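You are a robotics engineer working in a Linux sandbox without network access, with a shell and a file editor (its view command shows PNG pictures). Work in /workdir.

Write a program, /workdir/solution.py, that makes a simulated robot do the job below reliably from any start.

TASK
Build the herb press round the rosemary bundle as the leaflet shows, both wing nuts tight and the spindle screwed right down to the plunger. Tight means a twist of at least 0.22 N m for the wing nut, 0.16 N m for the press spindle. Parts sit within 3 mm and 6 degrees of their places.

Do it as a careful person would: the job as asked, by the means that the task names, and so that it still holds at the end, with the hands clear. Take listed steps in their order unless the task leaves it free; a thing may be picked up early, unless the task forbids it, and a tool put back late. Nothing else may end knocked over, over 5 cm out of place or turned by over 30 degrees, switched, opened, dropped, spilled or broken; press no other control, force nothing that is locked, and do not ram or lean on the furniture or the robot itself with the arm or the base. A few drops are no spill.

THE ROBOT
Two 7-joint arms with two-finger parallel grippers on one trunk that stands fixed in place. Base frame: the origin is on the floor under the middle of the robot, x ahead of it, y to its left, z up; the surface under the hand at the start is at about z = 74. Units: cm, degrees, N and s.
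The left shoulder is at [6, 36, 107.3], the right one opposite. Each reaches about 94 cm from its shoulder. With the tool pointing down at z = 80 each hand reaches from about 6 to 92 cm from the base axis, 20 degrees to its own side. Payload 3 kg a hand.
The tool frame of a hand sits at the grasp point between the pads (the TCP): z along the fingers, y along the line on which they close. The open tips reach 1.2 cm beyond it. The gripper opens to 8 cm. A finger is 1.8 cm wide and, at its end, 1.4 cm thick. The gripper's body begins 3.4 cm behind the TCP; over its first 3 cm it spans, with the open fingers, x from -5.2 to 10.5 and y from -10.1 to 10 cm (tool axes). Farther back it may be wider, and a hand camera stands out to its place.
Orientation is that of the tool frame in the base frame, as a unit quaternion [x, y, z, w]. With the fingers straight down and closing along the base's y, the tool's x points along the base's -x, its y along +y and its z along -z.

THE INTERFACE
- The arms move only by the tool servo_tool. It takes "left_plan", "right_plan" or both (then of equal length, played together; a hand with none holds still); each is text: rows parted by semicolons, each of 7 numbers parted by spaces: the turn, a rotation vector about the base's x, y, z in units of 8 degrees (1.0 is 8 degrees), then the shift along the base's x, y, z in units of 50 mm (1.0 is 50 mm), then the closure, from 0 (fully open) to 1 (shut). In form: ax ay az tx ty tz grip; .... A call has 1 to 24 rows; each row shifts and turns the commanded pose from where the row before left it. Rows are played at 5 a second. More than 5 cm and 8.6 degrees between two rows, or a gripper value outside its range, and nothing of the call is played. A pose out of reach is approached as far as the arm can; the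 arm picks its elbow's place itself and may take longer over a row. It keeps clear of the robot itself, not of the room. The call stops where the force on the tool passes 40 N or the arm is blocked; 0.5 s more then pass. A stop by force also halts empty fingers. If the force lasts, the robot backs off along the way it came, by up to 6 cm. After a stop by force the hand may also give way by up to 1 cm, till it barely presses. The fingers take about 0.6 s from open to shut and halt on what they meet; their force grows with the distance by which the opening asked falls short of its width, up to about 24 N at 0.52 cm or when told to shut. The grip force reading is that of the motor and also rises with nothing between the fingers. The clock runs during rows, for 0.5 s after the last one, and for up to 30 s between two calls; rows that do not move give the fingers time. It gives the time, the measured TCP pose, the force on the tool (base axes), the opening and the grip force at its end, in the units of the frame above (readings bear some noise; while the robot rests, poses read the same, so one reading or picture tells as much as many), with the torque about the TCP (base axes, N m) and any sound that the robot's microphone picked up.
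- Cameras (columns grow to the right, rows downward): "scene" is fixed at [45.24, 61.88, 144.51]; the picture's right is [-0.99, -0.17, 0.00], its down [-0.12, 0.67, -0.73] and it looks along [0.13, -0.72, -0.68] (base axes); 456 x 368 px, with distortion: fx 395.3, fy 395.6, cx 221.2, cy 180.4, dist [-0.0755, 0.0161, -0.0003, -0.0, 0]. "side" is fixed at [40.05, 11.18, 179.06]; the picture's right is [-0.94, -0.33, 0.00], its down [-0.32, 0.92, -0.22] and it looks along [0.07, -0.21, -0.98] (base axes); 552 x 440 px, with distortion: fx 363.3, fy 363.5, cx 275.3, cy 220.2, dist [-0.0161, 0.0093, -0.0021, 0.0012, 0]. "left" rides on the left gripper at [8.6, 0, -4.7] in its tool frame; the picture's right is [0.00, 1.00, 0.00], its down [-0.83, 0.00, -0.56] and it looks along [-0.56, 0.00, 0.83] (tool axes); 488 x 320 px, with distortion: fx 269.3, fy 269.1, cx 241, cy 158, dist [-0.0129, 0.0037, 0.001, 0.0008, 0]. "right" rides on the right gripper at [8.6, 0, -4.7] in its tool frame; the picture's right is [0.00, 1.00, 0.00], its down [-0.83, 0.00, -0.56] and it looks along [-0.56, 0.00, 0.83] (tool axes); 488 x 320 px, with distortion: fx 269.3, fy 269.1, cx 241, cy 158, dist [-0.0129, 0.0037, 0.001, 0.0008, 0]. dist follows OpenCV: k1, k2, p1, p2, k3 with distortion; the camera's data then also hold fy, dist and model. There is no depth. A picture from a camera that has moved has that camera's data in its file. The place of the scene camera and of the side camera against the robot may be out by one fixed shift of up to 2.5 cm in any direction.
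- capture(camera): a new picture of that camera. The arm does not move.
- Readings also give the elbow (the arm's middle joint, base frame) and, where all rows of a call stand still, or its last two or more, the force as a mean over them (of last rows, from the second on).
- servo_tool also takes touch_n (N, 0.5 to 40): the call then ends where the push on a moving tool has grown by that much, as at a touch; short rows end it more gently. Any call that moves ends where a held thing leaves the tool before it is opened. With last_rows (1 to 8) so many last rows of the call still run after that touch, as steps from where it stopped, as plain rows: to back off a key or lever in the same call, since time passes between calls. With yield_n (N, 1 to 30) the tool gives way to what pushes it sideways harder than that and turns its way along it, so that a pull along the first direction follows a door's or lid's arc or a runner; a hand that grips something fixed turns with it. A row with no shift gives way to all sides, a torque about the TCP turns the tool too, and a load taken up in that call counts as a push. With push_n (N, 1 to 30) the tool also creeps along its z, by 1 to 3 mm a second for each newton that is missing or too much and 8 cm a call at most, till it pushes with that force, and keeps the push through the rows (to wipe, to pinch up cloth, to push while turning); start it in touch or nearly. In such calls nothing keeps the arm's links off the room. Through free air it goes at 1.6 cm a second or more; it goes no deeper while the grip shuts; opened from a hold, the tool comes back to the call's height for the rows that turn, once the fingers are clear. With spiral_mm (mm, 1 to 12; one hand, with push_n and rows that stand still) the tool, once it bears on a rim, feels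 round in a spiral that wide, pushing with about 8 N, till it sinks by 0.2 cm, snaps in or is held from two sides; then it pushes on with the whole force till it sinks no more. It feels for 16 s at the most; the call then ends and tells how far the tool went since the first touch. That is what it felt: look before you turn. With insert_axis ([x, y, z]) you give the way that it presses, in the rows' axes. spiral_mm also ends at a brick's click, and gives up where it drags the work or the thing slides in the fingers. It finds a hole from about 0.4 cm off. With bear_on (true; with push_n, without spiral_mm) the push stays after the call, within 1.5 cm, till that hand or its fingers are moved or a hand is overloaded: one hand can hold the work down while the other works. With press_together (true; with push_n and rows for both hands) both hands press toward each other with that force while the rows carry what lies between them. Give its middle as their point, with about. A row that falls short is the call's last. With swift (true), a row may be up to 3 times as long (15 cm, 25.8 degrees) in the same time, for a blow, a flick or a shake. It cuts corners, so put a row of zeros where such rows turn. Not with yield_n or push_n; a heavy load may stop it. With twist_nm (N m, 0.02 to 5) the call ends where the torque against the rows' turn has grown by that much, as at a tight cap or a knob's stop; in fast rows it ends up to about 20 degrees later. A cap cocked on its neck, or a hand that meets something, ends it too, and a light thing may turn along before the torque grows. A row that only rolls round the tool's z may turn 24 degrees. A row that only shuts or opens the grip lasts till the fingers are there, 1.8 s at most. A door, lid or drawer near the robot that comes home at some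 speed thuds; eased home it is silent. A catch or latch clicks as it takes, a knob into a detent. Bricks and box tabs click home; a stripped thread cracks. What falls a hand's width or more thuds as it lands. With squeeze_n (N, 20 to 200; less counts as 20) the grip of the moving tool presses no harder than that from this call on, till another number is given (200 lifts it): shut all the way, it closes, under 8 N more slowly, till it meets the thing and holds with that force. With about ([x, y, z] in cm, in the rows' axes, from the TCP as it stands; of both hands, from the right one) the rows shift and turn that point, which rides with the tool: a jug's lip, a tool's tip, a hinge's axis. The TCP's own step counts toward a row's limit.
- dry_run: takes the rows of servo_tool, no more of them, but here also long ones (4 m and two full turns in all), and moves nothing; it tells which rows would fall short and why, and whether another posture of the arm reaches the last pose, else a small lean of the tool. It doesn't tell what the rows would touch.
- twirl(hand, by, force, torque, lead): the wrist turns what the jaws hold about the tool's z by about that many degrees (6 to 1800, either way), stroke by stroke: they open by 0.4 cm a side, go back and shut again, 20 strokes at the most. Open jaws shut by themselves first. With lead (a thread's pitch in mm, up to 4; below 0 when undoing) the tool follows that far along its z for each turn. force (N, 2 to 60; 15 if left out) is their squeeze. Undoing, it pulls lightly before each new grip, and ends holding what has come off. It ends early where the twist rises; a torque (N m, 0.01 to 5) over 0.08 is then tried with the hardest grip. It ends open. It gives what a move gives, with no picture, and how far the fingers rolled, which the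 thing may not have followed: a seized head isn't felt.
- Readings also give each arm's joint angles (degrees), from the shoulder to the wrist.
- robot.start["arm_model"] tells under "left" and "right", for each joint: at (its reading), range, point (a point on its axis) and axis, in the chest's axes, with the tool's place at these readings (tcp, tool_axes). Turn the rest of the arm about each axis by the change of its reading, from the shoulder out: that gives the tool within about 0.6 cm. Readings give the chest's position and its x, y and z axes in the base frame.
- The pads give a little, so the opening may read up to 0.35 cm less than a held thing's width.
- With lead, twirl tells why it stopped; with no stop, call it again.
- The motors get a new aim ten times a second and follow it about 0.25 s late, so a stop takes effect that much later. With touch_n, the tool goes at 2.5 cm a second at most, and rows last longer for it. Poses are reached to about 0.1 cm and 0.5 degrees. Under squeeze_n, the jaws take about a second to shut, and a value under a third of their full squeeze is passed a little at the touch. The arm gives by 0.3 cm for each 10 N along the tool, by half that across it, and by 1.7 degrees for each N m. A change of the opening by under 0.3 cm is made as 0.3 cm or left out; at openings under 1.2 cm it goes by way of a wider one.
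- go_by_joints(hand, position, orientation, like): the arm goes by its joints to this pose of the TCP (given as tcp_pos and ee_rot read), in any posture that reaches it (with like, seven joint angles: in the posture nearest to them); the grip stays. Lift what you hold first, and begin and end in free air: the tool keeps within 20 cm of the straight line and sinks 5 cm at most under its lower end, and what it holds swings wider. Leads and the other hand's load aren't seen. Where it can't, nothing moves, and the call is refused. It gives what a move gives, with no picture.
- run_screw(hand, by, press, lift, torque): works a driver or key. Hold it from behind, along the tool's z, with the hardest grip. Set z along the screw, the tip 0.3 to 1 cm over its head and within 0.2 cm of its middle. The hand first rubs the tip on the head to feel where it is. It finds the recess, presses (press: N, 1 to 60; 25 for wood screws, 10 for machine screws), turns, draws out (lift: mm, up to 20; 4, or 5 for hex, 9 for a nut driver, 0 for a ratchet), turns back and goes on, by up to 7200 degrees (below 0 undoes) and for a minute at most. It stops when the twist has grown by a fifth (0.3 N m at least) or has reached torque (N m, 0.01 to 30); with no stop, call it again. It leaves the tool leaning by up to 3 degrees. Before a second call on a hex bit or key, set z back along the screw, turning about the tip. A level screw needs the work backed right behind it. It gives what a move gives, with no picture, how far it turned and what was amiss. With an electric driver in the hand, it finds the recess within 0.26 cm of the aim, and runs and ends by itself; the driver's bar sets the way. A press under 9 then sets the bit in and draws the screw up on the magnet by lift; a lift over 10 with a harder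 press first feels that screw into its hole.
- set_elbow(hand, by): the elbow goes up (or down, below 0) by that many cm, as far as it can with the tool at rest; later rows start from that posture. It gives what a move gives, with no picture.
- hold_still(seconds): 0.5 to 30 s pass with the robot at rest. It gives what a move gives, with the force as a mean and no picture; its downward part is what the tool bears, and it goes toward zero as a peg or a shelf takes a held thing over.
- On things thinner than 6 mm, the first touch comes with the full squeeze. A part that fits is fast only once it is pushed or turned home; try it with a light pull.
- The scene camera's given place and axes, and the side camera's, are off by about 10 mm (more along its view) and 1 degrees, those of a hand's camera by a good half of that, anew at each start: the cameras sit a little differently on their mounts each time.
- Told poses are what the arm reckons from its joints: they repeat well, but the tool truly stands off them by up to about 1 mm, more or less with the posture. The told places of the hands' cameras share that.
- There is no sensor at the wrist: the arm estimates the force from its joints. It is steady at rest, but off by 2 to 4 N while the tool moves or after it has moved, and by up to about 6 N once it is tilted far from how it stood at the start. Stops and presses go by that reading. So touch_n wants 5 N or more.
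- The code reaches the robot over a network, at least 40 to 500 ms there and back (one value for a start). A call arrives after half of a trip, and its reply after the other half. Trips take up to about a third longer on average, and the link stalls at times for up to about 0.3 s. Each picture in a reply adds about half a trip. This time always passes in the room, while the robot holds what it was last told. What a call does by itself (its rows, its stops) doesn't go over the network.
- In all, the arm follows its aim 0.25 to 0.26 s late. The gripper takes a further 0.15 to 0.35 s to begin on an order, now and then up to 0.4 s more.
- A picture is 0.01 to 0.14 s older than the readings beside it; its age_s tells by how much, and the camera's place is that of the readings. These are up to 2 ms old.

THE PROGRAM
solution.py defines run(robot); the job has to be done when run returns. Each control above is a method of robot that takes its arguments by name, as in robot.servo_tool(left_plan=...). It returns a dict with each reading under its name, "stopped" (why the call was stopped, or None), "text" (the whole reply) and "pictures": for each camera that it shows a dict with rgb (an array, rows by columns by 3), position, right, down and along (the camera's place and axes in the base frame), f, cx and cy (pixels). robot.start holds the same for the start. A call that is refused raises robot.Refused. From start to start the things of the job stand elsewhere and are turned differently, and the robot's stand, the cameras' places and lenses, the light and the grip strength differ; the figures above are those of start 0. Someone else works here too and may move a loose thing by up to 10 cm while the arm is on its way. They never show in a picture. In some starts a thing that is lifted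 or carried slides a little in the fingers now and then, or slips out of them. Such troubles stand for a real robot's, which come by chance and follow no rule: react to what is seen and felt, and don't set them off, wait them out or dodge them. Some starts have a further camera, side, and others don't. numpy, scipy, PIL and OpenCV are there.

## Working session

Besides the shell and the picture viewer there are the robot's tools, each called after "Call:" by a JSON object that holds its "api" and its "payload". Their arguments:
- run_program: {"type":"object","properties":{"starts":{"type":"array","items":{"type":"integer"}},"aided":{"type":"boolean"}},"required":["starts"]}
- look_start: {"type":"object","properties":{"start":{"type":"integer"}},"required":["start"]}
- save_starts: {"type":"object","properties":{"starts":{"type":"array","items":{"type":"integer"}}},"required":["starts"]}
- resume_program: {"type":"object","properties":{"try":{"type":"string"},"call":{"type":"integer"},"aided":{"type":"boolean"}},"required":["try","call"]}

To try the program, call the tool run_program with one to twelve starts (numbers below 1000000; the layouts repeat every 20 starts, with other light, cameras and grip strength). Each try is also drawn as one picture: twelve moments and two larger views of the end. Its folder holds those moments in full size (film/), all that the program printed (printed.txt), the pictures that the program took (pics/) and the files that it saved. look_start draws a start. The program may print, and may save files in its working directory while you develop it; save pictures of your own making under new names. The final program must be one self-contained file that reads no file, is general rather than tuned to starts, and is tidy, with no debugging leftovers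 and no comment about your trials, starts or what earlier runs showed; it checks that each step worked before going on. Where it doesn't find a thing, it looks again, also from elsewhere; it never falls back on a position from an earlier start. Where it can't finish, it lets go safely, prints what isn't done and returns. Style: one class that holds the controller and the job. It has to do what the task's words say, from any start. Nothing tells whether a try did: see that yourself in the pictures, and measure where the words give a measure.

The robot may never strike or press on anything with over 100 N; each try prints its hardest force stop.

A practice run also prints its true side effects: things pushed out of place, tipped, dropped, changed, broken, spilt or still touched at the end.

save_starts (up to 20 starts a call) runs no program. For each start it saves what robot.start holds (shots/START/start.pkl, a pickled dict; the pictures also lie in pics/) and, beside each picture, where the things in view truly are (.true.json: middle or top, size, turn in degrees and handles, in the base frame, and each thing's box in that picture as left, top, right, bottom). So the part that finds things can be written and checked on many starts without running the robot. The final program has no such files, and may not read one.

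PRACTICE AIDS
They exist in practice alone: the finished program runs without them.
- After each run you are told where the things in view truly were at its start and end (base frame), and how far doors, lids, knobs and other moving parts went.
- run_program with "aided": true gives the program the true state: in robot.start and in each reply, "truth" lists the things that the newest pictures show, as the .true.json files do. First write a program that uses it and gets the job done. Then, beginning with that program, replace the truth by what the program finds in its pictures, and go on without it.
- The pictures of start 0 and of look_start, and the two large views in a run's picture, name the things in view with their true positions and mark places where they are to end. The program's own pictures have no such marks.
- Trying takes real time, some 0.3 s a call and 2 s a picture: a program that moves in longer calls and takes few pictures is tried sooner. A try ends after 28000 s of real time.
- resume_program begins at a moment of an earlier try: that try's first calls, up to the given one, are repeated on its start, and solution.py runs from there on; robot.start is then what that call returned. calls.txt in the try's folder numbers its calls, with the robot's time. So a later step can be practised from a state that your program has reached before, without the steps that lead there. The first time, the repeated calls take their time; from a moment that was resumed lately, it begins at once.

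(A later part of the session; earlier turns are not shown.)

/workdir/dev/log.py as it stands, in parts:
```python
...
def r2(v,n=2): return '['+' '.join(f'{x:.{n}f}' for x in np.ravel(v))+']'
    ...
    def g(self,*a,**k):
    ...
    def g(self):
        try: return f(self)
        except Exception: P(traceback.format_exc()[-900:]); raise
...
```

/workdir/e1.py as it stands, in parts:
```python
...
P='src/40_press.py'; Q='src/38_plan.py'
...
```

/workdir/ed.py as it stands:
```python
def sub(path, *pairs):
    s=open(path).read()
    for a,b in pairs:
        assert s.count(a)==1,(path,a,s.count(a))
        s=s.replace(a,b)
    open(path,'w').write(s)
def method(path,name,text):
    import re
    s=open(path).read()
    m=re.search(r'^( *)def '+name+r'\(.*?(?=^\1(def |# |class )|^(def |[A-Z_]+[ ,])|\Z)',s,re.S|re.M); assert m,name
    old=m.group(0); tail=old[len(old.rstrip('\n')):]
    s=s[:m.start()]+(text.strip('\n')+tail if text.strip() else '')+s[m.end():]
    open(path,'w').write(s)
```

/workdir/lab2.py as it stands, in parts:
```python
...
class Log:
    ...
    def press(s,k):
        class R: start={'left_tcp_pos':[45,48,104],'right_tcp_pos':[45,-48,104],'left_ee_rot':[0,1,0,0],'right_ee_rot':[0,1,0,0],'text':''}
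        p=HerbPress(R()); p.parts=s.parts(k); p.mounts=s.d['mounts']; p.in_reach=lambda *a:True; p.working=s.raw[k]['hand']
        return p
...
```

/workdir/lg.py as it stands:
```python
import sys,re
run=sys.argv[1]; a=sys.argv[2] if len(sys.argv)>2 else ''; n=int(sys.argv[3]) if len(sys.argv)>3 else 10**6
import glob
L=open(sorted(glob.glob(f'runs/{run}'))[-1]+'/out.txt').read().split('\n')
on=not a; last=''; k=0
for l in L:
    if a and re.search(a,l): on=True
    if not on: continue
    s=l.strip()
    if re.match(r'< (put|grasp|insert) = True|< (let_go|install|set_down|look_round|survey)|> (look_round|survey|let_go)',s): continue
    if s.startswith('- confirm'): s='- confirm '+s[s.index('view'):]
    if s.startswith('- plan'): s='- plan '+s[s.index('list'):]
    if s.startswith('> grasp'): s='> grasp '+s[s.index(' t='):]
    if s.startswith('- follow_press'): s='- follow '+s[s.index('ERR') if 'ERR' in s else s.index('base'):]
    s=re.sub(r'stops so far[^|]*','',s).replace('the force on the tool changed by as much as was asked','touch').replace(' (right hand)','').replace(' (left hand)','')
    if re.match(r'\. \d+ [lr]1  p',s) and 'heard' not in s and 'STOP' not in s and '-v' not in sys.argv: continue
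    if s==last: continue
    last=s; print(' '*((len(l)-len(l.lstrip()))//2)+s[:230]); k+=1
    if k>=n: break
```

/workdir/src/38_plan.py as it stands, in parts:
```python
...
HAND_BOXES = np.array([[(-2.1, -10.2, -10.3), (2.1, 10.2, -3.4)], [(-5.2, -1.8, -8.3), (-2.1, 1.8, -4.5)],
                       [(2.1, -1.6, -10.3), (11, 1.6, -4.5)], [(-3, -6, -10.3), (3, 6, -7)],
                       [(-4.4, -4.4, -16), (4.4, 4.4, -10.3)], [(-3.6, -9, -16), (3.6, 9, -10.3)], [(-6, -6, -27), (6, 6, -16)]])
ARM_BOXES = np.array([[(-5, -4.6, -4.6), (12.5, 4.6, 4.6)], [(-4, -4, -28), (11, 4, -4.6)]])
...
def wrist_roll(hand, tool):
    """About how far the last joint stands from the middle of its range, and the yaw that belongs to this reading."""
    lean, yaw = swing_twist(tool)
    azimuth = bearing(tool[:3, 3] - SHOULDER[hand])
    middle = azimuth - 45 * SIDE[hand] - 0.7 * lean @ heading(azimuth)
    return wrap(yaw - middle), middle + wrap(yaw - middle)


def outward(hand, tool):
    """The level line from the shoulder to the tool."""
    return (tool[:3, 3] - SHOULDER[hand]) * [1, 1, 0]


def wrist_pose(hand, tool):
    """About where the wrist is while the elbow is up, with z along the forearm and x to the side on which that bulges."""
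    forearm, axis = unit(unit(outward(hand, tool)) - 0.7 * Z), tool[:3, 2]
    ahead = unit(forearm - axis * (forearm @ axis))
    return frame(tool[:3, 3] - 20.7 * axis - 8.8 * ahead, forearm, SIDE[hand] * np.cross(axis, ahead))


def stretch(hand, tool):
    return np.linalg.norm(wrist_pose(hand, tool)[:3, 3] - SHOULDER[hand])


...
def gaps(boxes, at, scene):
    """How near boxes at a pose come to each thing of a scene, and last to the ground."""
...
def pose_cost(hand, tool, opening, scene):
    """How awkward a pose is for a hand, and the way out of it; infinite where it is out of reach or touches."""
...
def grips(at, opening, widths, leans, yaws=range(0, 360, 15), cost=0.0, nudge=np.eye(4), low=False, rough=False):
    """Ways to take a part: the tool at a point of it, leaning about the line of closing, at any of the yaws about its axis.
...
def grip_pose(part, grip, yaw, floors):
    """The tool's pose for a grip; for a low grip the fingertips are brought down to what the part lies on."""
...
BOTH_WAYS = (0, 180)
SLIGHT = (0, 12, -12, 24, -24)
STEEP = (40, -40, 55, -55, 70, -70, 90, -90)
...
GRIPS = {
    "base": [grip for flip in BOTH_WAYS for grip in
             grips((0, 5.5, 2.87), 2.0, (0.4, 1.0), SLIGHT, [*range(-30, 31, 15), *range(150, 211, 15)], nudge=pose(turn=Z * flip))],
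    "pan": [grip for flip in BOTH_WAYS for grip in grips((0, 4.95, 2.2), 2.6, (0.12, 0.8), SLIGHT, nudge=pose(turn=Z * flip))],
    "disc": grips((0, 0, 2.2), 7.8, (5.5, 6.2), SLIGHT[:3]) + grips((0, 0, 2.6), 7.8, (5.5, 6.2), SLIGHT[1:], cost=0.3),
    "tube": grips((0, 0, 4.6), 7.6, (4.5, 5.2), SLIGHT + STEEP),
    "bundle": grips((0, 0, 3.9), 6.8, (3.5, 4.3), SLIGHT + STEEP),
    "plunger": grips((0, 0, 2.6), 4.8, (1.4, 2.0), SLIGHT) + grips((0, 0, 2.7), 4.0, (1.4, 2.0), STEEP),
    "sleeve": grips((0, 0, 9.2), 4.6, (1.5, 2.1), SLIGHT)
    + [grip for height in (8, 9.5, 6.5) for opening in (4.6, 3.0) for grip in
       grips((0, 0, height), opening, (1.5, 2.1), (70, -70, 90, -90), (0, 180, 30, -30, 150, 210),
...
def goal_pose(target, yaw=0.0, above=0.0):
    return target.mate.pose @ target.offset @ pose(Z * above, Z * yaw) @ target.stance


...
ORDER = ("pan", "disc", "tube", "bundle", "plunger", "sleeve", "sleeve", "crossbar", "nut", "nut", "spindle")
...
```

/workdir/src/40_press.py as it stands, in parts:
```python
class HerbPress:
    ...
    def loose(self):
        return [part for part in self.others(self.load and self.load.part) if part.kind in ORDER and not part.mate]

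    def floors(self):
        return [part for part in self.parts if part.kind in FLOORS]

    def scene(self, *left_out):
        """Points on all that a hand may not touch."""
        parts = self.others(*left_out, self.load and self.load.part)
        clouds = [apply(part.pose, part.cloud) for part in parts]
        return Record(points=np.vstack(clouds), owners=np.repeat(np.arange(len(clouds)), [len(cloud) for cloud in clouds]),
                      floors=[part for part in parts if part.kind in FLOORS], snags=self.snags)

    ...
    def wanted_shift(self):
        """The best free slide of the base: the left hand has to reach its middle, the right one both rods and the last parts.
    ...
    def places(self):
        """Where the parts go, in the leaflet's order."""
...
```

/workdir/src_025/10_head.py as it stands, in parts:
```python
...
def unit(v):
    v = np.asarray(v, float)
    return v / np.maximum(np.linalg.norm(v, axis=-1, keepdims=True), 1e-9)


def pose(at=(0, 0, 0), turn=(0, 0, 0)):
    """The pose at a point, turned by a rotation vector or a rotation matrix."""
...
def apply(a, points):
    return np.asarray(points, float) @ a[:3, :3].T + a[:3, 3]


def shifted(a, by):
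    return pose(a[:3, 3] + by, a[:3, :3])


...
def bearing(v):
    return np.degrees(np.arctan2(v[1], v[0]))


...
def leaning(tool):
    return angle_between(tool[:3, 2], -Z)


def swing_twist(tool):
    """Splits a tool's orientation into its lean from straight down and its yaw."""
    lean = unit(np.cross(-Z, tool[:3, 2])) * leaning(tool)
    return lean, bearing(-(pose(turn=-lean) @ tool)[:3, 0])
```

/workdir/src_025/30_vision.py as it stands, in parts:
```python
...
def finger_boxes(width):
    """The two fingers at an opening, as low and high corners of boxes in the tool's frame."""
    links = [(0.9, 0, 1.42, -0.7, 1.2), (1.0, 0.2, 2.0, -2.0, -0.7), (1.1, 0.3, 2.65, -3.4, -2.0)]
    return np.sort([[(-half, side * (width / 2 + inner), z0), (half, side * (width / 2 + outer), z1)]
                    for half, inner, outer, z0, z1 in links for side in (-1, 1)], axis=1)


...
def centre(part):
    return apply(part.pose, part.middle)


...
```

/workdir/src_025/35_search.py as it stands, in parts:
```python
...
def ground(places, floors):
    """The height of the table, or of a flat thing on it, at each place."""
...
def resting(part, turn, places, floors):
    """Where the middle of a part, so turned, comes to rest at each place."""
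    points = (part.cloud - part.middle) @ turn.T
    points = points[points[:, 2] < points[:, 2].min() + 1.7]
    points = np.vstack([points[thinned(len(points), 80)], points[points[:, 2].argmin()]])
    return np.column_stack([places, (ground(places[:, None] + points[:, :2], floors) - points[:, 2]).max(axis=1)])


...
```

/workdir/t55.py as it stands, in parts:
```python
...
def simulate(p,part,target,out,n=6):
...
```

```bash
cd /workdir; ls runs | tail -14; cat lq.sh; grep -n "make_room\|Stopped" runs/032_start313/out.txt | head -20; tail -5 runs/032_start313/out.txt | cut -c1-300
```

```text
030_start250
031_start250
032_start300
032_start302
032_start304
032_start305
032_start307
032_start309
032_start310
032_start313
032_start314
032_start315
032_start317
032_start319
#!/bin/bash
# lq.sh RUN FROM-regex N : terse log
python lg.py "$1" "$2" 100000 | grep -vE '^ *- (stroke|follow|lower)|twist_nm.*q=\[[-0-9 ]+\] *$|> (insert|look_closer)|< look_closer|touch_n.*q=\[[-0-9 ]+\] *$|- plan list[0-9]+ = None' | sed -E 's/ r=[0-9]+//; s/stopped in row [0-9]+: //; s/; the commanded pose is now the measured one//; s/ x \[[^]]*\]//' | uniq | head -${3:-80} | cut -c1-${4:-190}
244:  > make_room plunger [69.89 30.91 76.31] tilt 114.6 sc 1.00 ERR [-0.01 0.11 0.01] ttilt 115 yaw -76/-74 t=459.0 n=245 r=1165
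245:  < make_room = None 
259:  > make_room plunger [69.92 30.94 76.30] tilt 115.6 sc 1.00 ERR [0.02 0.14 -0.00] ttilt 115 yaw -78/-74 t=471.7 n=251 r=1188
286:  < make_room = None 
300:  > make_room plunger [69.94 30.95 76.28] tilt 115.6 sc 1.00 ERR [0.04 0.15 -0.02] ttilt 115 yaw -82/-74 t=509.8 n=275 r=1274
328:  < make_room = None 
342:  > make_room plunger [69.94 30.95 76.31] tilt 115.5 sc 1.00 ERR [0.04 0.15 0.01] ttilt 115 yaw -86/-74 t=558.2 n=301 r=1389
370:  < make_room = None 
385:  > make_room plunger [69.95 30.94 76.29] tilt 115.6 sc 1.00 ERR [0.05 0.14 -0.01] ttilt 115 yaw -86/-74 t=605.6 n=328 r=1495
414:  < make_room = None 
429:  > make_room plunger [69.94 30.95 76.28] tilt 115.5 sc 1.00 ERR [0.04 0.15 -0.02] ttilt 115 yaw -85/-74 t=655.2 n=356 r=1597
444:    self.make_room(part)
449:  File "solution.py", line 1532, in make_room
  File "solution.py", line 1532, in make_room
    raise RuntimeError(f"no hand can get at the {part.kind}")
RuntimeError: no hand can get at the plunger

end 661.8 real 1608 ['plunger', 'sleeve', 'sleeve', 'crossbar', 'nut', 'nut', 'spindle']
```

```bash
cd /workdir; cat dev/log.py; cat src/30_vision.py | sed -n 1,70p
```

```text
import resource, os, re, pickle, time, traceback, functools
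LOG = Record(f=None, depth=0, views=[], truth={}, t0=time.time(), tag='')
TRUE = {'base':'press base','pan':'drip pan','disc':'drain disc','tube':'sieve tube','bundle':'rosemary bundle','plunger':'red plunger','crossbar':'wooden crossbar','sleeve':'black sleeve','nut':'wing nut','spindle':'press spindle'}
def P(*a):
    LOG.f.write('  '*LOG.depth+' '.join(str(x) for x in a)+'\n'); LOG.f.flush()
def r2(v,n=2): return '['+' '.join(f'{x:.{n}f}' for x in np.ravel(v))+']'
def err(part):
    l=LOG.truth.get(TRUE.get(part.kind),[])
    s=f'{part.kind} {r2(centre(part))} tilt {angle_between(part.pose[:3,2],Z):.1f} sc {part.score:.2f}'
    if not l: return s
    t=min(l,key=lambda t:np.linalg.norm(centre(part)-t['centre']))
    return s+f" ERR {r2(centre(part)-t['centre'])} ttilt {t['tilt']} yaw {bearing(part.pose[:,0]):.0f}/{t['yaw']:.0f}"
def tl(h,T):
    l,y=swing_twist(T); return f'{h[0]} {r2(T[:3,3],1)} lean {np.linalg.norm(l):.0f} roll {wrist_roll(h,T)[0]:.0f} str {stretch(h,T):.0f}'
def brief(x):
    if isinstance(x,Record):
        if hasattr(x,'kind'): return err(x)
        if hasattr(x,'grip') and hasattr(x,'tool'): return f'way({tl(x.hand,x.tool)} glean {x.grip.lean} at {r2(x.grip.tool[:3,3],1)} cost {x.cost:.1f})'
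        if hasattr(x,'mate'): return f'on {x.mate.kind} {r2(x.offset[:3,3],1)}'
        if hasattr(x,'image'): return f'view{x.no}'
        return '.'
    if isinstance(x,np.ndarray): return r2(x[:3,3]) if x.shape==(4,4) else r2(x)
    if isinstance(x,list): return f'list{len(x)}'
    if isinstance(x,(float,np.floating)): return f'{x:.2f}'
    if isinstance(x,tuple): return ''
    return str(x)
def wrap_method(name,enter=True):
    f=getattr(HerbPress,name)
    @functools.wraps(f)
    def g(self,*a,**k):
        if enter: P(f'> {name}',*[brief(x) for x in a],f't={self.now["time_s"]} n={LOG.n} r={time.time()-LOG.t0:.0f}')
        LOG.depth+=1
        try: r=f(self,*a,**k)
        finally: LOG.depth-=1
        extra=''
        if name in('confirm','find','let_go','screw_down') and hasattr(a[0],'kind'): extra=err(a[0])
        if name=='measure_load': extra=err(self.load.part)+f' held {r2(self.load.held[:3,3])} ax {r2(self.load.held[:3,2])} x {r2(self.load.held[:3,0])} {LOG.fit/.7:.2f} {LOG.rates[-1:]}'
        if name=='stroke': extra=r2(self.load.part.pose[:3,3])
        if name=='lower': extra=f'left {self.aim[a[0]][2,3]-a[1]:.2f}'
        if name=='confirm': extra+=f' rate {LOG.rates[-1]}'
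        if name=='follow_press': extra=err(self.part('base'))+f' fit {LOG.fit:.2f}'
        if name=='first_look': extra=''.join('\n    '+err(p) for p in self.parts)
        if name=='follow_press': extra+=f' basescore {self.part("base").score:.2f}'
        if name in('confirm','measure_load'): LOG.rates=[]
        P(f'< {name}' if enter else f'- {name} '+' '.join(brief(x) for x in a[:2]),'=',brief(r),extra)
        return r
    setattr(HerbPress,name,g)
for n in 'first_look find look_closer look_round survey grasp put insert let_go set_down make_room centre_bundle install screw_down bring_base_near'.split(): wrap_method(n)
for n in 'is_fast confirm follow_press measure_load plan lower stroke wanted_shift'.split(): wrap_method(n,False)
LOG.rates=[]; LOG.n=0; LOG.fit=0
_rate,_fit,_call,_snap,_reach=rate,fit_pose,HerbPress.call,HerbPress.snap,HerbPress.in_reach
def rate(*a,**k):
    r=_rate(*a,**k); LOG.rates.append(round(float(r),2)); return r
def fit_pose(*a,**k):
    LOG.fit=_fit(*a,**k); return LOG.fit
def note(r):
    if r.get('truth'):
        T={}
        for t in r['truth']: T.setdefault(t['name'],[]).append(t)
        LOG.truth.update(T)
def call(self,control,**k):
    r=_call(self,control,**k); LOG.n+=1; note(r)
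    if control=='set_elbow': P(f". {LOG.n} elbow {k['hand']} {r[k['hand']+'_elbow']} q={r2(r[k['hand']+'_joint angles'],0)} t={r['time_s']}",[l for l in r['text'].split('\n') if not re.match(r'(time_s|left_|right_|chest|truth|\w+ joints allow)',l)])
    if control=='servo_tool':
        h='left' if 'left_plan' in k else 'right'; n=self.now
        extra=[l for l in n['text'].split('\n') if l and not re.match(r'(time_s|left_|right_|chest|truth|\w+ joints allow|\w+ hand: (played|all))',l)]
        opts={a:b for a,b in k.items() if 'plan' not in a}; rows=k[h+'_plan'].count(';')+1
        if opts or r['stopped'] or rows==1 or any('heard' in l or 'reach' in l for l in extra):
            P(f". {LOG.n} {h[0]}{rows} {opts or ''} p={n[h+'_tcp_pos']} F={n[h+'_ft_force']} M={n[h+'_moment'][2]} w={n[h+'_gripper_width']} g={n[h+'_finger_force']} q={r2(n[h+'_joint angles'][2:],0)}",'STOP' if r['stopped'] else '',' | '.join(extra).replace("the commanded pose now lies on the row's line, as far along as the tool got",'')[:330])
    return r
def snap(self,hand):
    v=_snap(self,hand); v.no=len(LOG.views)
    LOG.views.append(dict(pic={k:(cv2.imencode('.png',x)[1] if k=='rgb' else x) for k,x in self.now['pictures'][hand].items()},hand=hand,width=self.width(hand),truth=self.now.get('truth'),n=LOG.n,t=self.now['time_s'],
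        parts=[(p.kind,p.pose.copy(),p.mate is not None) for p in self.parts],held=self.load and (self.load.part.kind,self.load.held.copy())))
    return v
def in_reach(self,hand,*tools):
    r=_reach(self,hand,*tools); LOG.n+=1
    if not r: P('  unreachable',tl(hand,tools[-1]))
    return r
_look=HerbPress.look
def look(self,hand):
    before=[p.score for p in self.parts]; v=_look(self,hand)
    for p,b in zip(self.parts,before):
        if p.score<b: P('MISSED',f'view{v.no}',err(p))
    return v
HerbPress.call,HerbPress.snap,HerbPress.in_reach,HerbPress.look=call,snap,in_reach,look
_init=HerbPress.__init__
def init(self,robot): _init(self,robot); LOG.press=self
HerbPress.__init__=init
def traced(name):
    f=getattr(HerbPress,name)
    def g(self):
        try: return f(self)
        except Exception: P(traceback.format_exc()[-900:]); raise
    setattr(HerbPress,name,g)
traced('build'); traced('finish')
_run=run
def run(robot):
    LOG.f=open('out.txt','w'); note(robot.start)
    try: _run(robot)
    except Exception: P(traceback.format_exc()); print('CRASH',traceback.format_exc()[-300:])
    finally:
        s=LOG.press; P('end',s.now['time_s'],'real',round(time.time()-LOG.t0),s.undone)
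        print('t',s.now['time_s'],'real',round(time.time()-LOG.t0),'MB',resource.getrusage(resource.RUSAGE_SELF).ru_maxrss//1024)
        pickle.dump(dict(views=LOG.views,bias=s.bias,mounts=s.mounts,white=s.white,leaflet=[{**vars(p),'solids':[vars(x) for x in p.solids]} for p in s.parts if p.kind=='leaflet'][0],parts=[(p.kind,p.pose,p.mate is not None) for p in s.parts]),open('log.pkl','wb'))
CAMERA = frame([8.6, 0, -4.7], [-0.5625, 0, 0.8268], Y)


def finger_boxes(width):
    """The two fingers at an opening, as low and high corners of boxes in the tool's frame."""
    links = [(0.9, 0, 1.42, -0.7, 1.2), (1.0, 0.2, 2.0, -2.0, -0.7), (1.1, 0.3, 2.65, -3.4, -2.0)]
    return np.sort([[(-half, side * (width / 2 + inner), z0), (half, side * (width / 2 + outer), z1)]
                    for half, inner, outer, z0, z1 in links for side in (-1, 1)], axis=1)


def pad_edges():
    """The tip and side edges of the open pads, in the tool's frame: points and tangents."""
    tips = [(0.9, side * y, 0.984) for side in (-1, 1) for y in np.linspace(4.2, 4.75, 6)]
    sides = [(0.9, side * 4.947, z) for side in (-1, 1) for z in np.linspace(-0.4, 0.8, 7)]
    return np.array(tips + sides), np.array([Y] * len(tips) + [Z] * len(sides))


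def make_view(picture, hand, width):
    """A hand camera's picture, with the pose of the tool that took it."""
    axes = np.column_stack([picture["right"], picture["down"], picture["along"]])
    told = pose(picture["position"], Rotation.from_matrix(axes).as_matrix())
    image = cv2.GaussianBlur(picture["rgb"].astype(np.float32), (0, 0), 0.7)
    return Record(hand=hand, tool=told @ inverse(CAMERA), eye=told, width=width, image=image,
                  fingers=[block(*box.T.ravel()) for box in finger_boxes(width)],
                  focal=np.array([picture["f"], picture.get("fy", picture["f"])]),
                  centre=np.array([picture["cx"], picture["cy"]]), dist=np.array(picture.get("dist", np.zeros(5)), float))


def rays(view, pixels):
    """The directions of pixels in the camera's frame."""
    matrix = np.array([[view.focal[0], 0, view.centre[0]], [0, view.focal[1], view.centre[1]], [0, 0, 1]])
    flat = cv2.undistortPoints(np.asarray(pixels, float)[:, None], matrix, view.dist)[:, 0]
    return unit(np.column_stack([flat, np.ones(len(flat))]))


def features(view):
    """Rays and descriptors of the distinct spots in a picture, without those on the fingers."""
    grey = cv2.normalize(view.image.mean(axis=2), None, 0, 255, cv2.NORM_MINMAX).astype(np.uint8)
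    spots, codes = cv2.SIFT_create(700, contrastThreshold=0.015, enable_precise_upscale=True).detectAndCompute(grey, None)
    if len(spots) < 2:
        return Record(rays=np.zeros((0, 3)), codes=np.zeros((0, 128)), sizes=np.zeros(0))
    ways = rays(view, [spot.pt for spot in spots])
    free = ~hidden(view.fingers, apply(CAMERA, 30 * ways), CAMERA[:3, 3], grow=1.0)
    return Record(rays=ways[free], codes=np.sqrt(codes / codes.sum(axis=1, keepdims=True))[free],
                  sizes=np.array([spot.size for spot in spots])[free])


def skew_error(a, b, baseline):
    """By how many pixels two rays from the ends of a baseline miss each other."""
    across_a, across_b = np.cross(baseline, a), np.cross(baseline, b)
    return 270 * (across_a * b).sum(axis=-1) / np.sqrt((across_a ** 2).sum(axis=-1) + (across_b ** 2).sum(axis=-1) + 1e-9)


def ray_depths(a, b, gap):
    """How far along two rays, whose starts lie a gap apart, they come nearest."""
    cosine, along_a, along_b = (a * b).sum(axis=-1), (a * gap).sum(axis=-1), (b * gap).sum(axis=-1)
    sine2 = np.maximum(1 - cosine ** 2, 1e-9)
    return (along_a - cosine * along_b) / sine2, (cosine * along_a - along_b) / sine2


def pair_features(views, found, mount, band, ratio):
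    """The spots that two views share: the views' numbers, the rays and the spot's size."""
    pairs = []
    for i, j in combinations(range(len(views)), 2):
        one, other = views[i].tool @ mount, views[j].tool @ mount
        gap = other[:3, 3] - one[:3, 3]
        if np.linalg.norm(gap) < 5 or min(len(found[i].rays), len(found[j].rays)) < 2:
            continue
        unlike = np.sqrt(np.maximum(2 - 2 * found[i].codes @ found[j].codes.T, 0))
        p, q = np.nonzero(unlike < 0.62)
```

```bash
cd /workdir; cat an.py; python an.py '032_*' | cut -c1-400
```

```text
import sys,re,glob
for pat in sys.argv[1:]:
  for d in sorted(glob.glob('runs/'+pat)):
    out=[]; cur=''; L=open(d+'/out.txt').read().split('\n'); prev=''
    for l in L:
        s=l.strip(); e=None
        if s.startswith('> install'): cur=s.split()[2]; out.append('\n  '+cur+' t'+re.search(r't=(\d+)',s).group(1)+' n'+re.search(r' n=(\d+)',s).group(1)+':'); continue
        if s.startswith('> bring'): out.append('\n  base:')
        if 'leant' in s: e='LEANT'+re.search(r'\. (\d+)',s).group(1)+'('+re.search(r'the (\w+ \w+) leant',s).group(1)+' '+re.search(r'(\d+) N',s[s.index('leant'):]).group(1)+')'
        elif 'blocked' in s: e='BLOCK'+s.split()[1]
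        elif 'passed its limit' in s: e='FORCE'+s.split()[1]
        elif 'left the tool' in s: e='SLIP'+s.split()[1]
        elif 'heard' in s: e='heard:'+s.split('heard:')[1].split()[0]+s.split()[1]
        elif 'elbow' in s[:14]: e='el'
        elif 'out of reach' in s: e='short'+s.split()[1]
        elif s.startswith('< grasp = False'): e='g-'
        elif s.startswith('< grasp = True'): e='g'
        elif s.startswith('< put = False'): e='p-'
        elif s.startswith('> put'): e='>'+(s.split()[3] if s.split()[3] not in('left','right') else 'block' if '4.3]' in s or '3.0]' in s else 'board')
        elif s.startswith('< insert = False'): e='i-'
        elif s.startswith('> find'): e='F'+('' if s.split()[2]==cur else '('+s.split()[2]+')')
        elif s.startswith('MISSED'): e='MISS('+s.split()[2]+')'
        elif s.startswith('> make_room'): e='ROOM'
        elif s.startswith('> survey'): e='WIDE'
        elif s.startswith('> set_down'): e='sd'
        elif s.startswith('- confirm') and '= False' in s: e='c-'
        elif s.startswith('- measure_load') and '= False' in s: e='m-'
        elif s.startswith('< screw_down'): e='screw'+('+' if '= True' in s else '-')
        elif s.startswith(('RuntimeError','end')) or re.match(r'\w+Error',s): e='\n  '+s[:90]
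        if e: out.append(e)
    txt=' '.join(out[1:])
    txt=re.sub(r'\n  (\w+) t\d+ n\d+: g >\w+ (?=\n)','',txt); txt=re.sub(r'\n  base: (?=\n)','',txt)
    print(d[5:],txt)
032_start300 
  base: g FORCE35 el 
  bundle t214 n102: g >tube g F g- F 
  sleeve t389 n197: MISS(spindle) g >base F(spindle) 
  nut t470 n242: F g >board g SLIP277 F el g >block g >base screw+ F 
  nut t766 n384: F g >board g >block g >base screw+ F 
  spindle t1042 n510: g >crossbar g screw+ F 
  end 1222.4 real 3523 []
032_start302 
  pan t37 n27: F el el el g >base SLIP48 p- F g >base 
  tube t192 n105: el g >disc 
  bundle t220 n125: F g >tube 
  nut t396 n235: F el el g >block el g >base el screw+ F el 
  nut t600 n346: F g >block el SLIP366 p- F el el g m- sd >board m- i- m- i- m- i- m- i- p- >board m- i- m- i- m- i- m- i- p- >board m- i- SLIP479 p- F el el el g >board c- F el el g SLIP538 F el el g >board el g >block el g >base el screw+ F el el 
  spindle t1138 n677: g >crossbar el i- c- c- g screw+ F el 
  end 1348.3 real 3798 []
032_start304 
  pan t35 n27: g >base MISS(nut) F(nut) el 
  tube t148 n76: g SLIP84 F g >disc 
  sleeve t262 n153: g >base el 
  nut t367 n215: g SLIP224 F g >block el SLIP244 p- F g >base screw+ F 
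  nut t590 n333: F g MISS(spindle) >block F(spindle) g >base screw+ F 
  spindle t811 n445: g >block MISS(spindle) c- F g >crossbar i- i- heard:thud,512 MISS(spindle) c- F ROOM F g >crossbar i- c- i- c- g screw+ F 
  end 1235.0 real 3581 []
032_start305 
  bundle t174 n86: F el g >tube el 
  plunger t241 n120: g >tube el 
  sleeve t274 n140: g >base el 
  sleeve t312 n161: g >base el 
  nut t383 n201: F el MISS(spindle) g sd >board c- F(spindle) F g >base screw+ F 
  nut t663 n334: F g >block g >base screw+ F 
  spindle t890 n440: g sd >board g >crossbar i- g screw+ F 
  end 1122.2 real 3375 []
032_start307 
  base: el g el 
  tube t174 n84: F g >disc 
  bundle t214 n109: F g >tube SLIP126 p- F g >tube 
  crossbar t434 n230: g >base el 
  nut t465 n250: F g- F g sd >board el c- F g >base screw+ F 
  nut t720 n379: F g >board g >crossbar SLIP419 p- F WIDE el g >board el g >crossbar SLIP525 p- F g >block el g >base screw+ F 
  spindle t1246 n643: g sd >board g >crossbar i- c- g screw+ F 
  end 1494.5 real 3936 []
032_start309 
  pan t36 n27: g >base el 
  bundle t163 n87: g >tube SLIP98 p- F g >tube el 
  sleeve t286 n162: g MISS(spindle) >base F(spindle) MISS(nut) F(nut) el 
  sleeve t352 n197: F g SLIP211 F g >base 
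  nut t451 n256: g >block g >base screw+ F 
  nut t641 n353: F el g >block el g >base screw+ F 
  spindle t861 n465: g sd >board g >crossbar g screw+ F 
  end 1063.4 real 3308 []
032_start310 
  base: g g el 
  pan t130 n60: F g >base 
  disc t170 n85: g >pan MISS(crossbar) F(crossbar) 
  tube t221 n113: F g >disc 
  bundle t264 n139: F g >tube el 
  sleeve t388 n213: MISS(spindle) g >base F(spindle) 
  nut t460 n258: F g >board g >block el g >base screw+ F 
  nut t710 n396: F FORCE410 g >board c- F g >block g >base screw+ F 
  spindle t959 n528: g >board c- F g >crossbar g screw+ F el 
  end 1156.0 real 3416 []
032_start313 
  base: F(bundle) el 
  disc t118 n54: el g >pan 
  tube t150 n74: F g >disc SLIP91 p- F MISS(plunger) WIDE g >disc F(plunger) 
  plunger t402 n213: g >tube el SLIP225 p- F el ROOM F ROOM g sd >board F ROOM g sd >board F ROOM g sd >board F el ROOM el g sd >board F el ROOM 
  RuntimeError: no hand can get at the plunger 
  end 661.8 real 1608 ['plunger', 'sleeve', 'sleeve', 'crossbar', 'nut', 'nut', 'spindle']
032_start314 
  base: el g el 
  nut t369 n207: F g >block el g >base screw+ F 
  nut t590 n324: F g >block g >base screw+ F 
  spindle t807 n431: F g sd >board c- F g >crossbar g screw+ F 
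  end 1054.4 real 3326 []
032_start315 
  base: g el 
  sleeve t305 n167: el g >base 
  nut t368 n207: F g >board el g >block g >base screw+ F 
  nut t615 n335: F g >crossbar g >base screw+ F 
  spindle t832 n442: F g >crossbar g screw+ F el 
  end 1032.5 real 3302 []
032_start317 
  pan t41 n27: el g >base 
  bundle t168 n87: F g >tube g F g- F el g- F 
  plunger t303 n165: MISS(plunger) c- g- F g >tube 
  nut t488 n266: F MISS(spindle) g- F(spindle) F el g >board c- F g >block g >base screw+ F 
  nut t846 n444: F FORCE457 g >block g >base screw+ F 
  spindle t1109 n570: g >crossbar g screw+ F 
  end 1313.2 real 3808 []
032_start319 
  base: el g el g 
  pan t152 n60: g >base el 
  nut t469 n222: F g >board el g >block g >base screw+ F 
  nut t740 n348: F g- F g sd >board c- F g >block g >base screw+ F 
  spindle t1061 n489: F g >crossbar g screw+ F 
  end 1262.3 real 3472 []
```

```bash
cd /workdir; python - <<'E'
from ed import *
sub('src/38_plan.py',('''    "plunger": grips((0, 0, 2.6), 4.8, (1.4, 2.0), SLIGHT) + grips((0, 0, 2.7), 4.0, (1.4, 2.0), STEEP),
''','''    "plunger": grips((0, 0, 2.6), 4.8, (1.4, 2.0), SLIGHT) + grips((0, 0, 2.7), 4.0, (1.4, 2.0), STEEP)
    + grips((0, 0, 2.5), 4.0, (1.4, 2.0), STEEP, BOTH_WAYS, low=True),
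'''))
E
cat > t64.py <<'E'
# fallen parts at random places: can they be brought to their places?
from t55 import *
FALL={'pan':[0],'disc':[0,90,180],'tube':[90],'bundle':[90],'plunger':[0,115],'sleeve':[90],'crossbar':[0,90,-90,180],'spindle':[76],'nut':[90]}
def one(a):
    d,kinds,N=a
    L=Log(os.path.basename(d)); rng=np.random.default_rng(int(d[-3:]))
    p=L.press(16); b=p.part('base'); sh=p.wanted_shift()
    if np.linalg.norm(sh)>=1.5: b.pose=shifted(b.pose,sh+unit(sh))
    res=[]
    for kind,T in zip(ORDER,p.places()):
        part=next(q for q in p.loose() if q.kind==kind); home=part.pose.copy()
        for spec in kinds:
            k,tilt=spec.split(':'); tilt=float(tilt)
            if k!=kind: continue
            for i in range(N):
                for _ in range(200):
                    turn=(pose(turn=Z*rng.uniform(0,360))@pose(turn=X*tilt))[:3,:3]
                    s=rng.uniform(0,1); at=(home[:3,3]*s+b.pose[:3,3]*(1-s))[:2]+rng.normal(0,4,2)
                    c=resting(part,turn,at[None],p.floors())[0]
                    part.pose=pose(c-turn@part.middle,turn)
                    pts=apply(part.pose,part.cloud); g=ground(pts,p.floors())
                    if g.max()>g.min() or g.max()>75: continue
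                    if cKDTree(p.scene(part,*[f for f in p.floors() if f.kind!='base']).points).query(pts)[0].min()>0.1: break
                gap=cKDTree(p.scene(part,*[f for f in p.floors() if f.kind!='base']).points).query(pts)[0].min()
                out=[]; c0=centre(part); yaw=bearing(part.pose[:,2]); part.mate=None
                ok=simulate(p,part,T,out,4); part.mate=None
                print(d[5:],spec,r2(c0,1),f'yaw {yaw:.0f} gap {gap:.1f}','OK ' if ok else 'BAD',' '.join(out),flush=True)
        part.pose=goal_pose(T); part.mate=T.mate
if __name__=='__main__':
    ds=[d for d in sorted(glob.glob('runs/'+sys.argv[1])) if os.path.exists(d+'/log.pkl')]
    with Pool(2) as P: P.map(one,[(d,sys.argv[3:],int(sys.argv[2])) for d in ds],1)
E
time python t64.py '032_*' 3 plunger:115 2>&1 | cut -c1-150
```

```text
032_start300 plunger:115 [70.5 9.9 76.3] yaw -124 gap 9.1 BAD NOWAY
032_start302 plunger:115 [51.1 20.4 75.5] yaw -176 gap 6.6 BAD rough l90:7.4>brd0.2 rough l90:4.4>brd0.2 rough l90:4.4>brd0.2 rough l90:4.4>brd0.2 LOO
032_start300 plunger:115 [67.0 13.4 76.3] yaw -129 gap 11.7 BAD rough l-90:4.8>brd0.0 rough l-90:4.4>brd0.0 rough l-90:4.4>brd0.0 rough l-90:4.4>brd0.
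032_start302 plunger:115 [63.2 18.6 75.5] yaw -142 gap 1.9 BAD NOWAY
032_start300 plunger:115 [71.1 10.7 76.3] yaw -120 gap 10.0 BAD NOWAY
032_start304 plunger:115 [66.9 7.9 75.5] yaw -14 gap 5.7 BAD NOWAY
032_start304 plunger:115 [53.6 3.7 75.5] yaw -8 gap 0.5 BAD NOWAY
032_start304 plunger:115 [66.1 6.4 75.5] yaw 75 gap 4.0 OK  rough l-90:4.7>brd0.1 l90:4.7>3.0
032_start302 plunger:115 [57.9 26.4 76.3] yaw 9 gap 10.7 BAD rough l-90:4.7>brd0.1 rough l-90:4.5>brd0.1 rough l-90:4.5>brd0.1 rough l-90:4.5>brd0.1 L
032_start305 plunger:115 [61.3 -4.9 75.5] yaw 55 gap 0.4 OK  rough l-90:5.7>brd0.1 l90:4.8>4.3
032_start307 plunger:115 [72.0 12.1 75.5] yaw 138 gap 1.0 BAD NOWAY
032_start305 plunger:115 [58.3 6.1 76.3] yaw 29 gap 7.4 OK  l90:4.5>4.3
032_start305 plunger:115 [64.3 -4.5 75.5] yaw -170 gap 3.0 BAD NOWAY
032_start307 plunger:115 [69.5 19.7 76.3] yaw -46 gap 7.1 BAD rough l-90:5.6>brd0.1 rough l-90:4.5>brd0.1 rough l-90:4.5>brd0.1 rough l-90:4.5>brd0.1 
032_start309 plunger:115 [64.7 9.6 75.5] yaw -2 gap 3.0 BAD rough l-90:4.4>brd0.1 rough l-90:4.5>brd0.1 rough l-90:4.5>brd0.1 rough l-90:4.5>brd0.1 LO
032_start309 plunger:115 [56.1 6.3 75.5] yaw -93 gap 0.8 BAD NOWAY
032_start309 plunger:115 [56.4 11.2 75.5] yaw -112 gap 5.2 BAD NOWAY
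032_start310 plunger:115 [71.6 -4.0 75.5] yaw 1 gap 0.8 BAD NOWAY
032_start310 plunger:115 [70.8 5.0 76.3] yaw 100 gap 9.0 OK  l90:4.7>4.3
032_start310 plunger:115 [91.0 3.3 75.5] yaw -24 gap 4.4 BAD NOWAY
032_start307 plunger:115 [66.7 17.5 76.3] yaw -127 gap 5.2 BAD rough l-90:5.6>brd0.1 rough l-90:4.5>brd0.1 rough l-90:4.5>brd0.1 rough l-90:4.5>brd0.1
032_start313 plunger:115 [76.5 34.9 75.5] yaw -101 gap 8.0 BAD NOWAY
032_start314 plunger:115 [76.2 9.6 75.5] yaw 177 gap 7.7 BAD NOWAY
032_start314 plunger:115 [72.8 9.3 75.5] yaw 104 gap 4.2 BAD NOWAY
032_start314 plunger:115 [69.0 9.9 75.5] yaw 133 gap 1.4 BAD NOWAY
032_start313 plunger:115 [61.8 23.2 75.5] yaw 37 gap 2.2 BAD rough l-90:4.5>brd0.1 rough l-90:4.6>brd0.1 rough l-90:4.6>brd0.1 rough l-90:4.6>brd0.1 L
032_start315 plunger:115 [80.7 26.5 76.3] yaw -167 gap 13.7 BAD rough l-90:8.3>brd0.5 rough l90:4.4>brd0.2 rough l90:4.4>brd0.2 rough l90:4.4>brd0.2 L
032_start315 plunger:115 [88.7 16.3 75.5] yaw -92 gap 5.9 BAD NOWAY
032_start315 plunger:115 [89.0 19.7 75.5] yaw 132 gap 4.9 BAD NOWAY
032_start317 plunger:115 [69.8 18.5 75.5] yaw -114 gap 1.2 BAD NOWAY
032_start317 plunger:115 [68.9 33.6 76.3] yaw -130 gap 13.8 OK  l90:5.3>3.4
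032_start317 plunger:115 [69.8 32.1 76.3] yaw -14 gap 13.8 OK  rough l-90:4.4>brd0.1 l90:5.6>3.4
032_start313 plunger:115 [64.4 21.3 75.5] yaw 4 gap 2.0 BAD rough l-90:4.4>brd0.1 rough l-90:4.4>brd0.1 rough l-90:4.4>brd0.1 rough l-90:4.4>brd0.1 LO
032_start319 plunger:115 [76.8 30.3 76.3] yaw -14 gap 5.9 BAD NOWAY
032_start319 plunger:115 [64.1 17.8 75.5] yaw 41 gap 0.8 OK  rough l-90:4.7>brd0.1 l90:4.6>3.8
032_start319 plunger:115 [71.2 35.1 76.3] yaw 27 gap 10.1 OK  l90:5.1>3.8
real	1m10.499s
user	2m15.899s
sys	0m0.432s
```

```bash
cd /workdir; cat > t65.py <<'E'
from lab2 import *
L=Log('032_start313'); k=[i for i,r in enumerate(L.raw) if r['n']>245][0]; p=L.press(k)
part=p.part('plunger'); print(k,r2(centre(part)),r2(part.pose[:3,2]),[ (q.kind,r2(centre(q),0)) for q in p.parts])
sc=p.scene()
for g in GRIPS['plunger']:
    if not g.low: continue
    for yaw in g.yaws:
        tool=grip_pose(part,g,yaw,sc.floors)
        if tool[2,2]>0: continue
        for hand in ['left']:
            line=outward(hand,tool); fw=swing_twist(tool)[0] @ np.cross(unit(line), Z)
            print(g.lean,yaw,hand,r2(tool[:3,3],1),'lean %.0f roll %.0f str %.0f fwd %.0f/%.0f'%(leaning(tool),wrist_roll(hand,tool)[0],stretch(hand,tool),fw,np.linalg.norm(line)-35),'arm %.1f hand %.1f fing %.2f'%(gaps(ARM_BOXES,wrist_pose(hand,tool),sc).min(),gaps(HAND_BOXES,tool,sc).min(),gaps(finger_boxes(g.opening),tool,sc).min()),pose_cost(hand,tool,g.opening,sc))
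E
python t65.py
```

```text
96 [69.89 30.91 76.31] [-0.87 -0.26 -0.42] [('base', '[55 10 81]'), ('left board', '[58 41 74]'), ('right board', '[59 -18 76]'), ('leaflet', '[91 2 87]'), ('pan', '[55 10 77]'), ('disc', '[55 10 77]'), ('bundle', '[55 10 80]'), ('plunger', '[70 31 76]'), ('tube', '[55 10 80]'), ('sleeve', '[66 -16 80]'), ('sleeve', '[65 -9 80]'), ('crossbar', '[51 -20 76]'), ('spindle', '[70 -22 76]'), ('nut', '[60 -19 76]'), ('nut', '[59 -9 76]')]
40 0 left [69.2 30.7 76.0] lean 75 roll 86 str 48 fwd 69/28 arm 0.3 hand -8.2 fing 0.03 inf
-40 180 left [69.2 30.7 76.0] lean 75 roll -94 str 48 fwd 69/28 arm 0.3 hand -2.6 fing 0.03 inf
55 0 left [69.2 30.7 76.2] lean 60 roll 82 str 49 fwd 55/28 arm 1.2 hand -5.8 fing 0.03 inf
-55 180 left [69.2 30.7 76.2] lean 60 roll -98 str 49 fwd 55/28 arm 1.2 hand -0.8 fing 0.03 inf
70 0 left [69.2 30.7 76.3] lean 45 roll 78 str 48 fwd 41/28 arm 0.7 hand -3.0 fing 0.03 inf
-70 180 left [69.2 30.7 76.3] lean 45 roll -102 str 48 fwd 41/28 arm 0.7 hand 1.1 fing 0.03 inf
90 0 left [69.2 30.7 76.3] lean 25 roll 73 str 50 fwd 23/28 arm 3.0 hand 1.0 fing 0.03 3.841909238145173
-90 180 left [69.2 30.7 76.3] lean 25 roll -107 str 50 fwd 23/28 arm 3.0 hand 1.6 fing 0.03 3.190854471564572
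```

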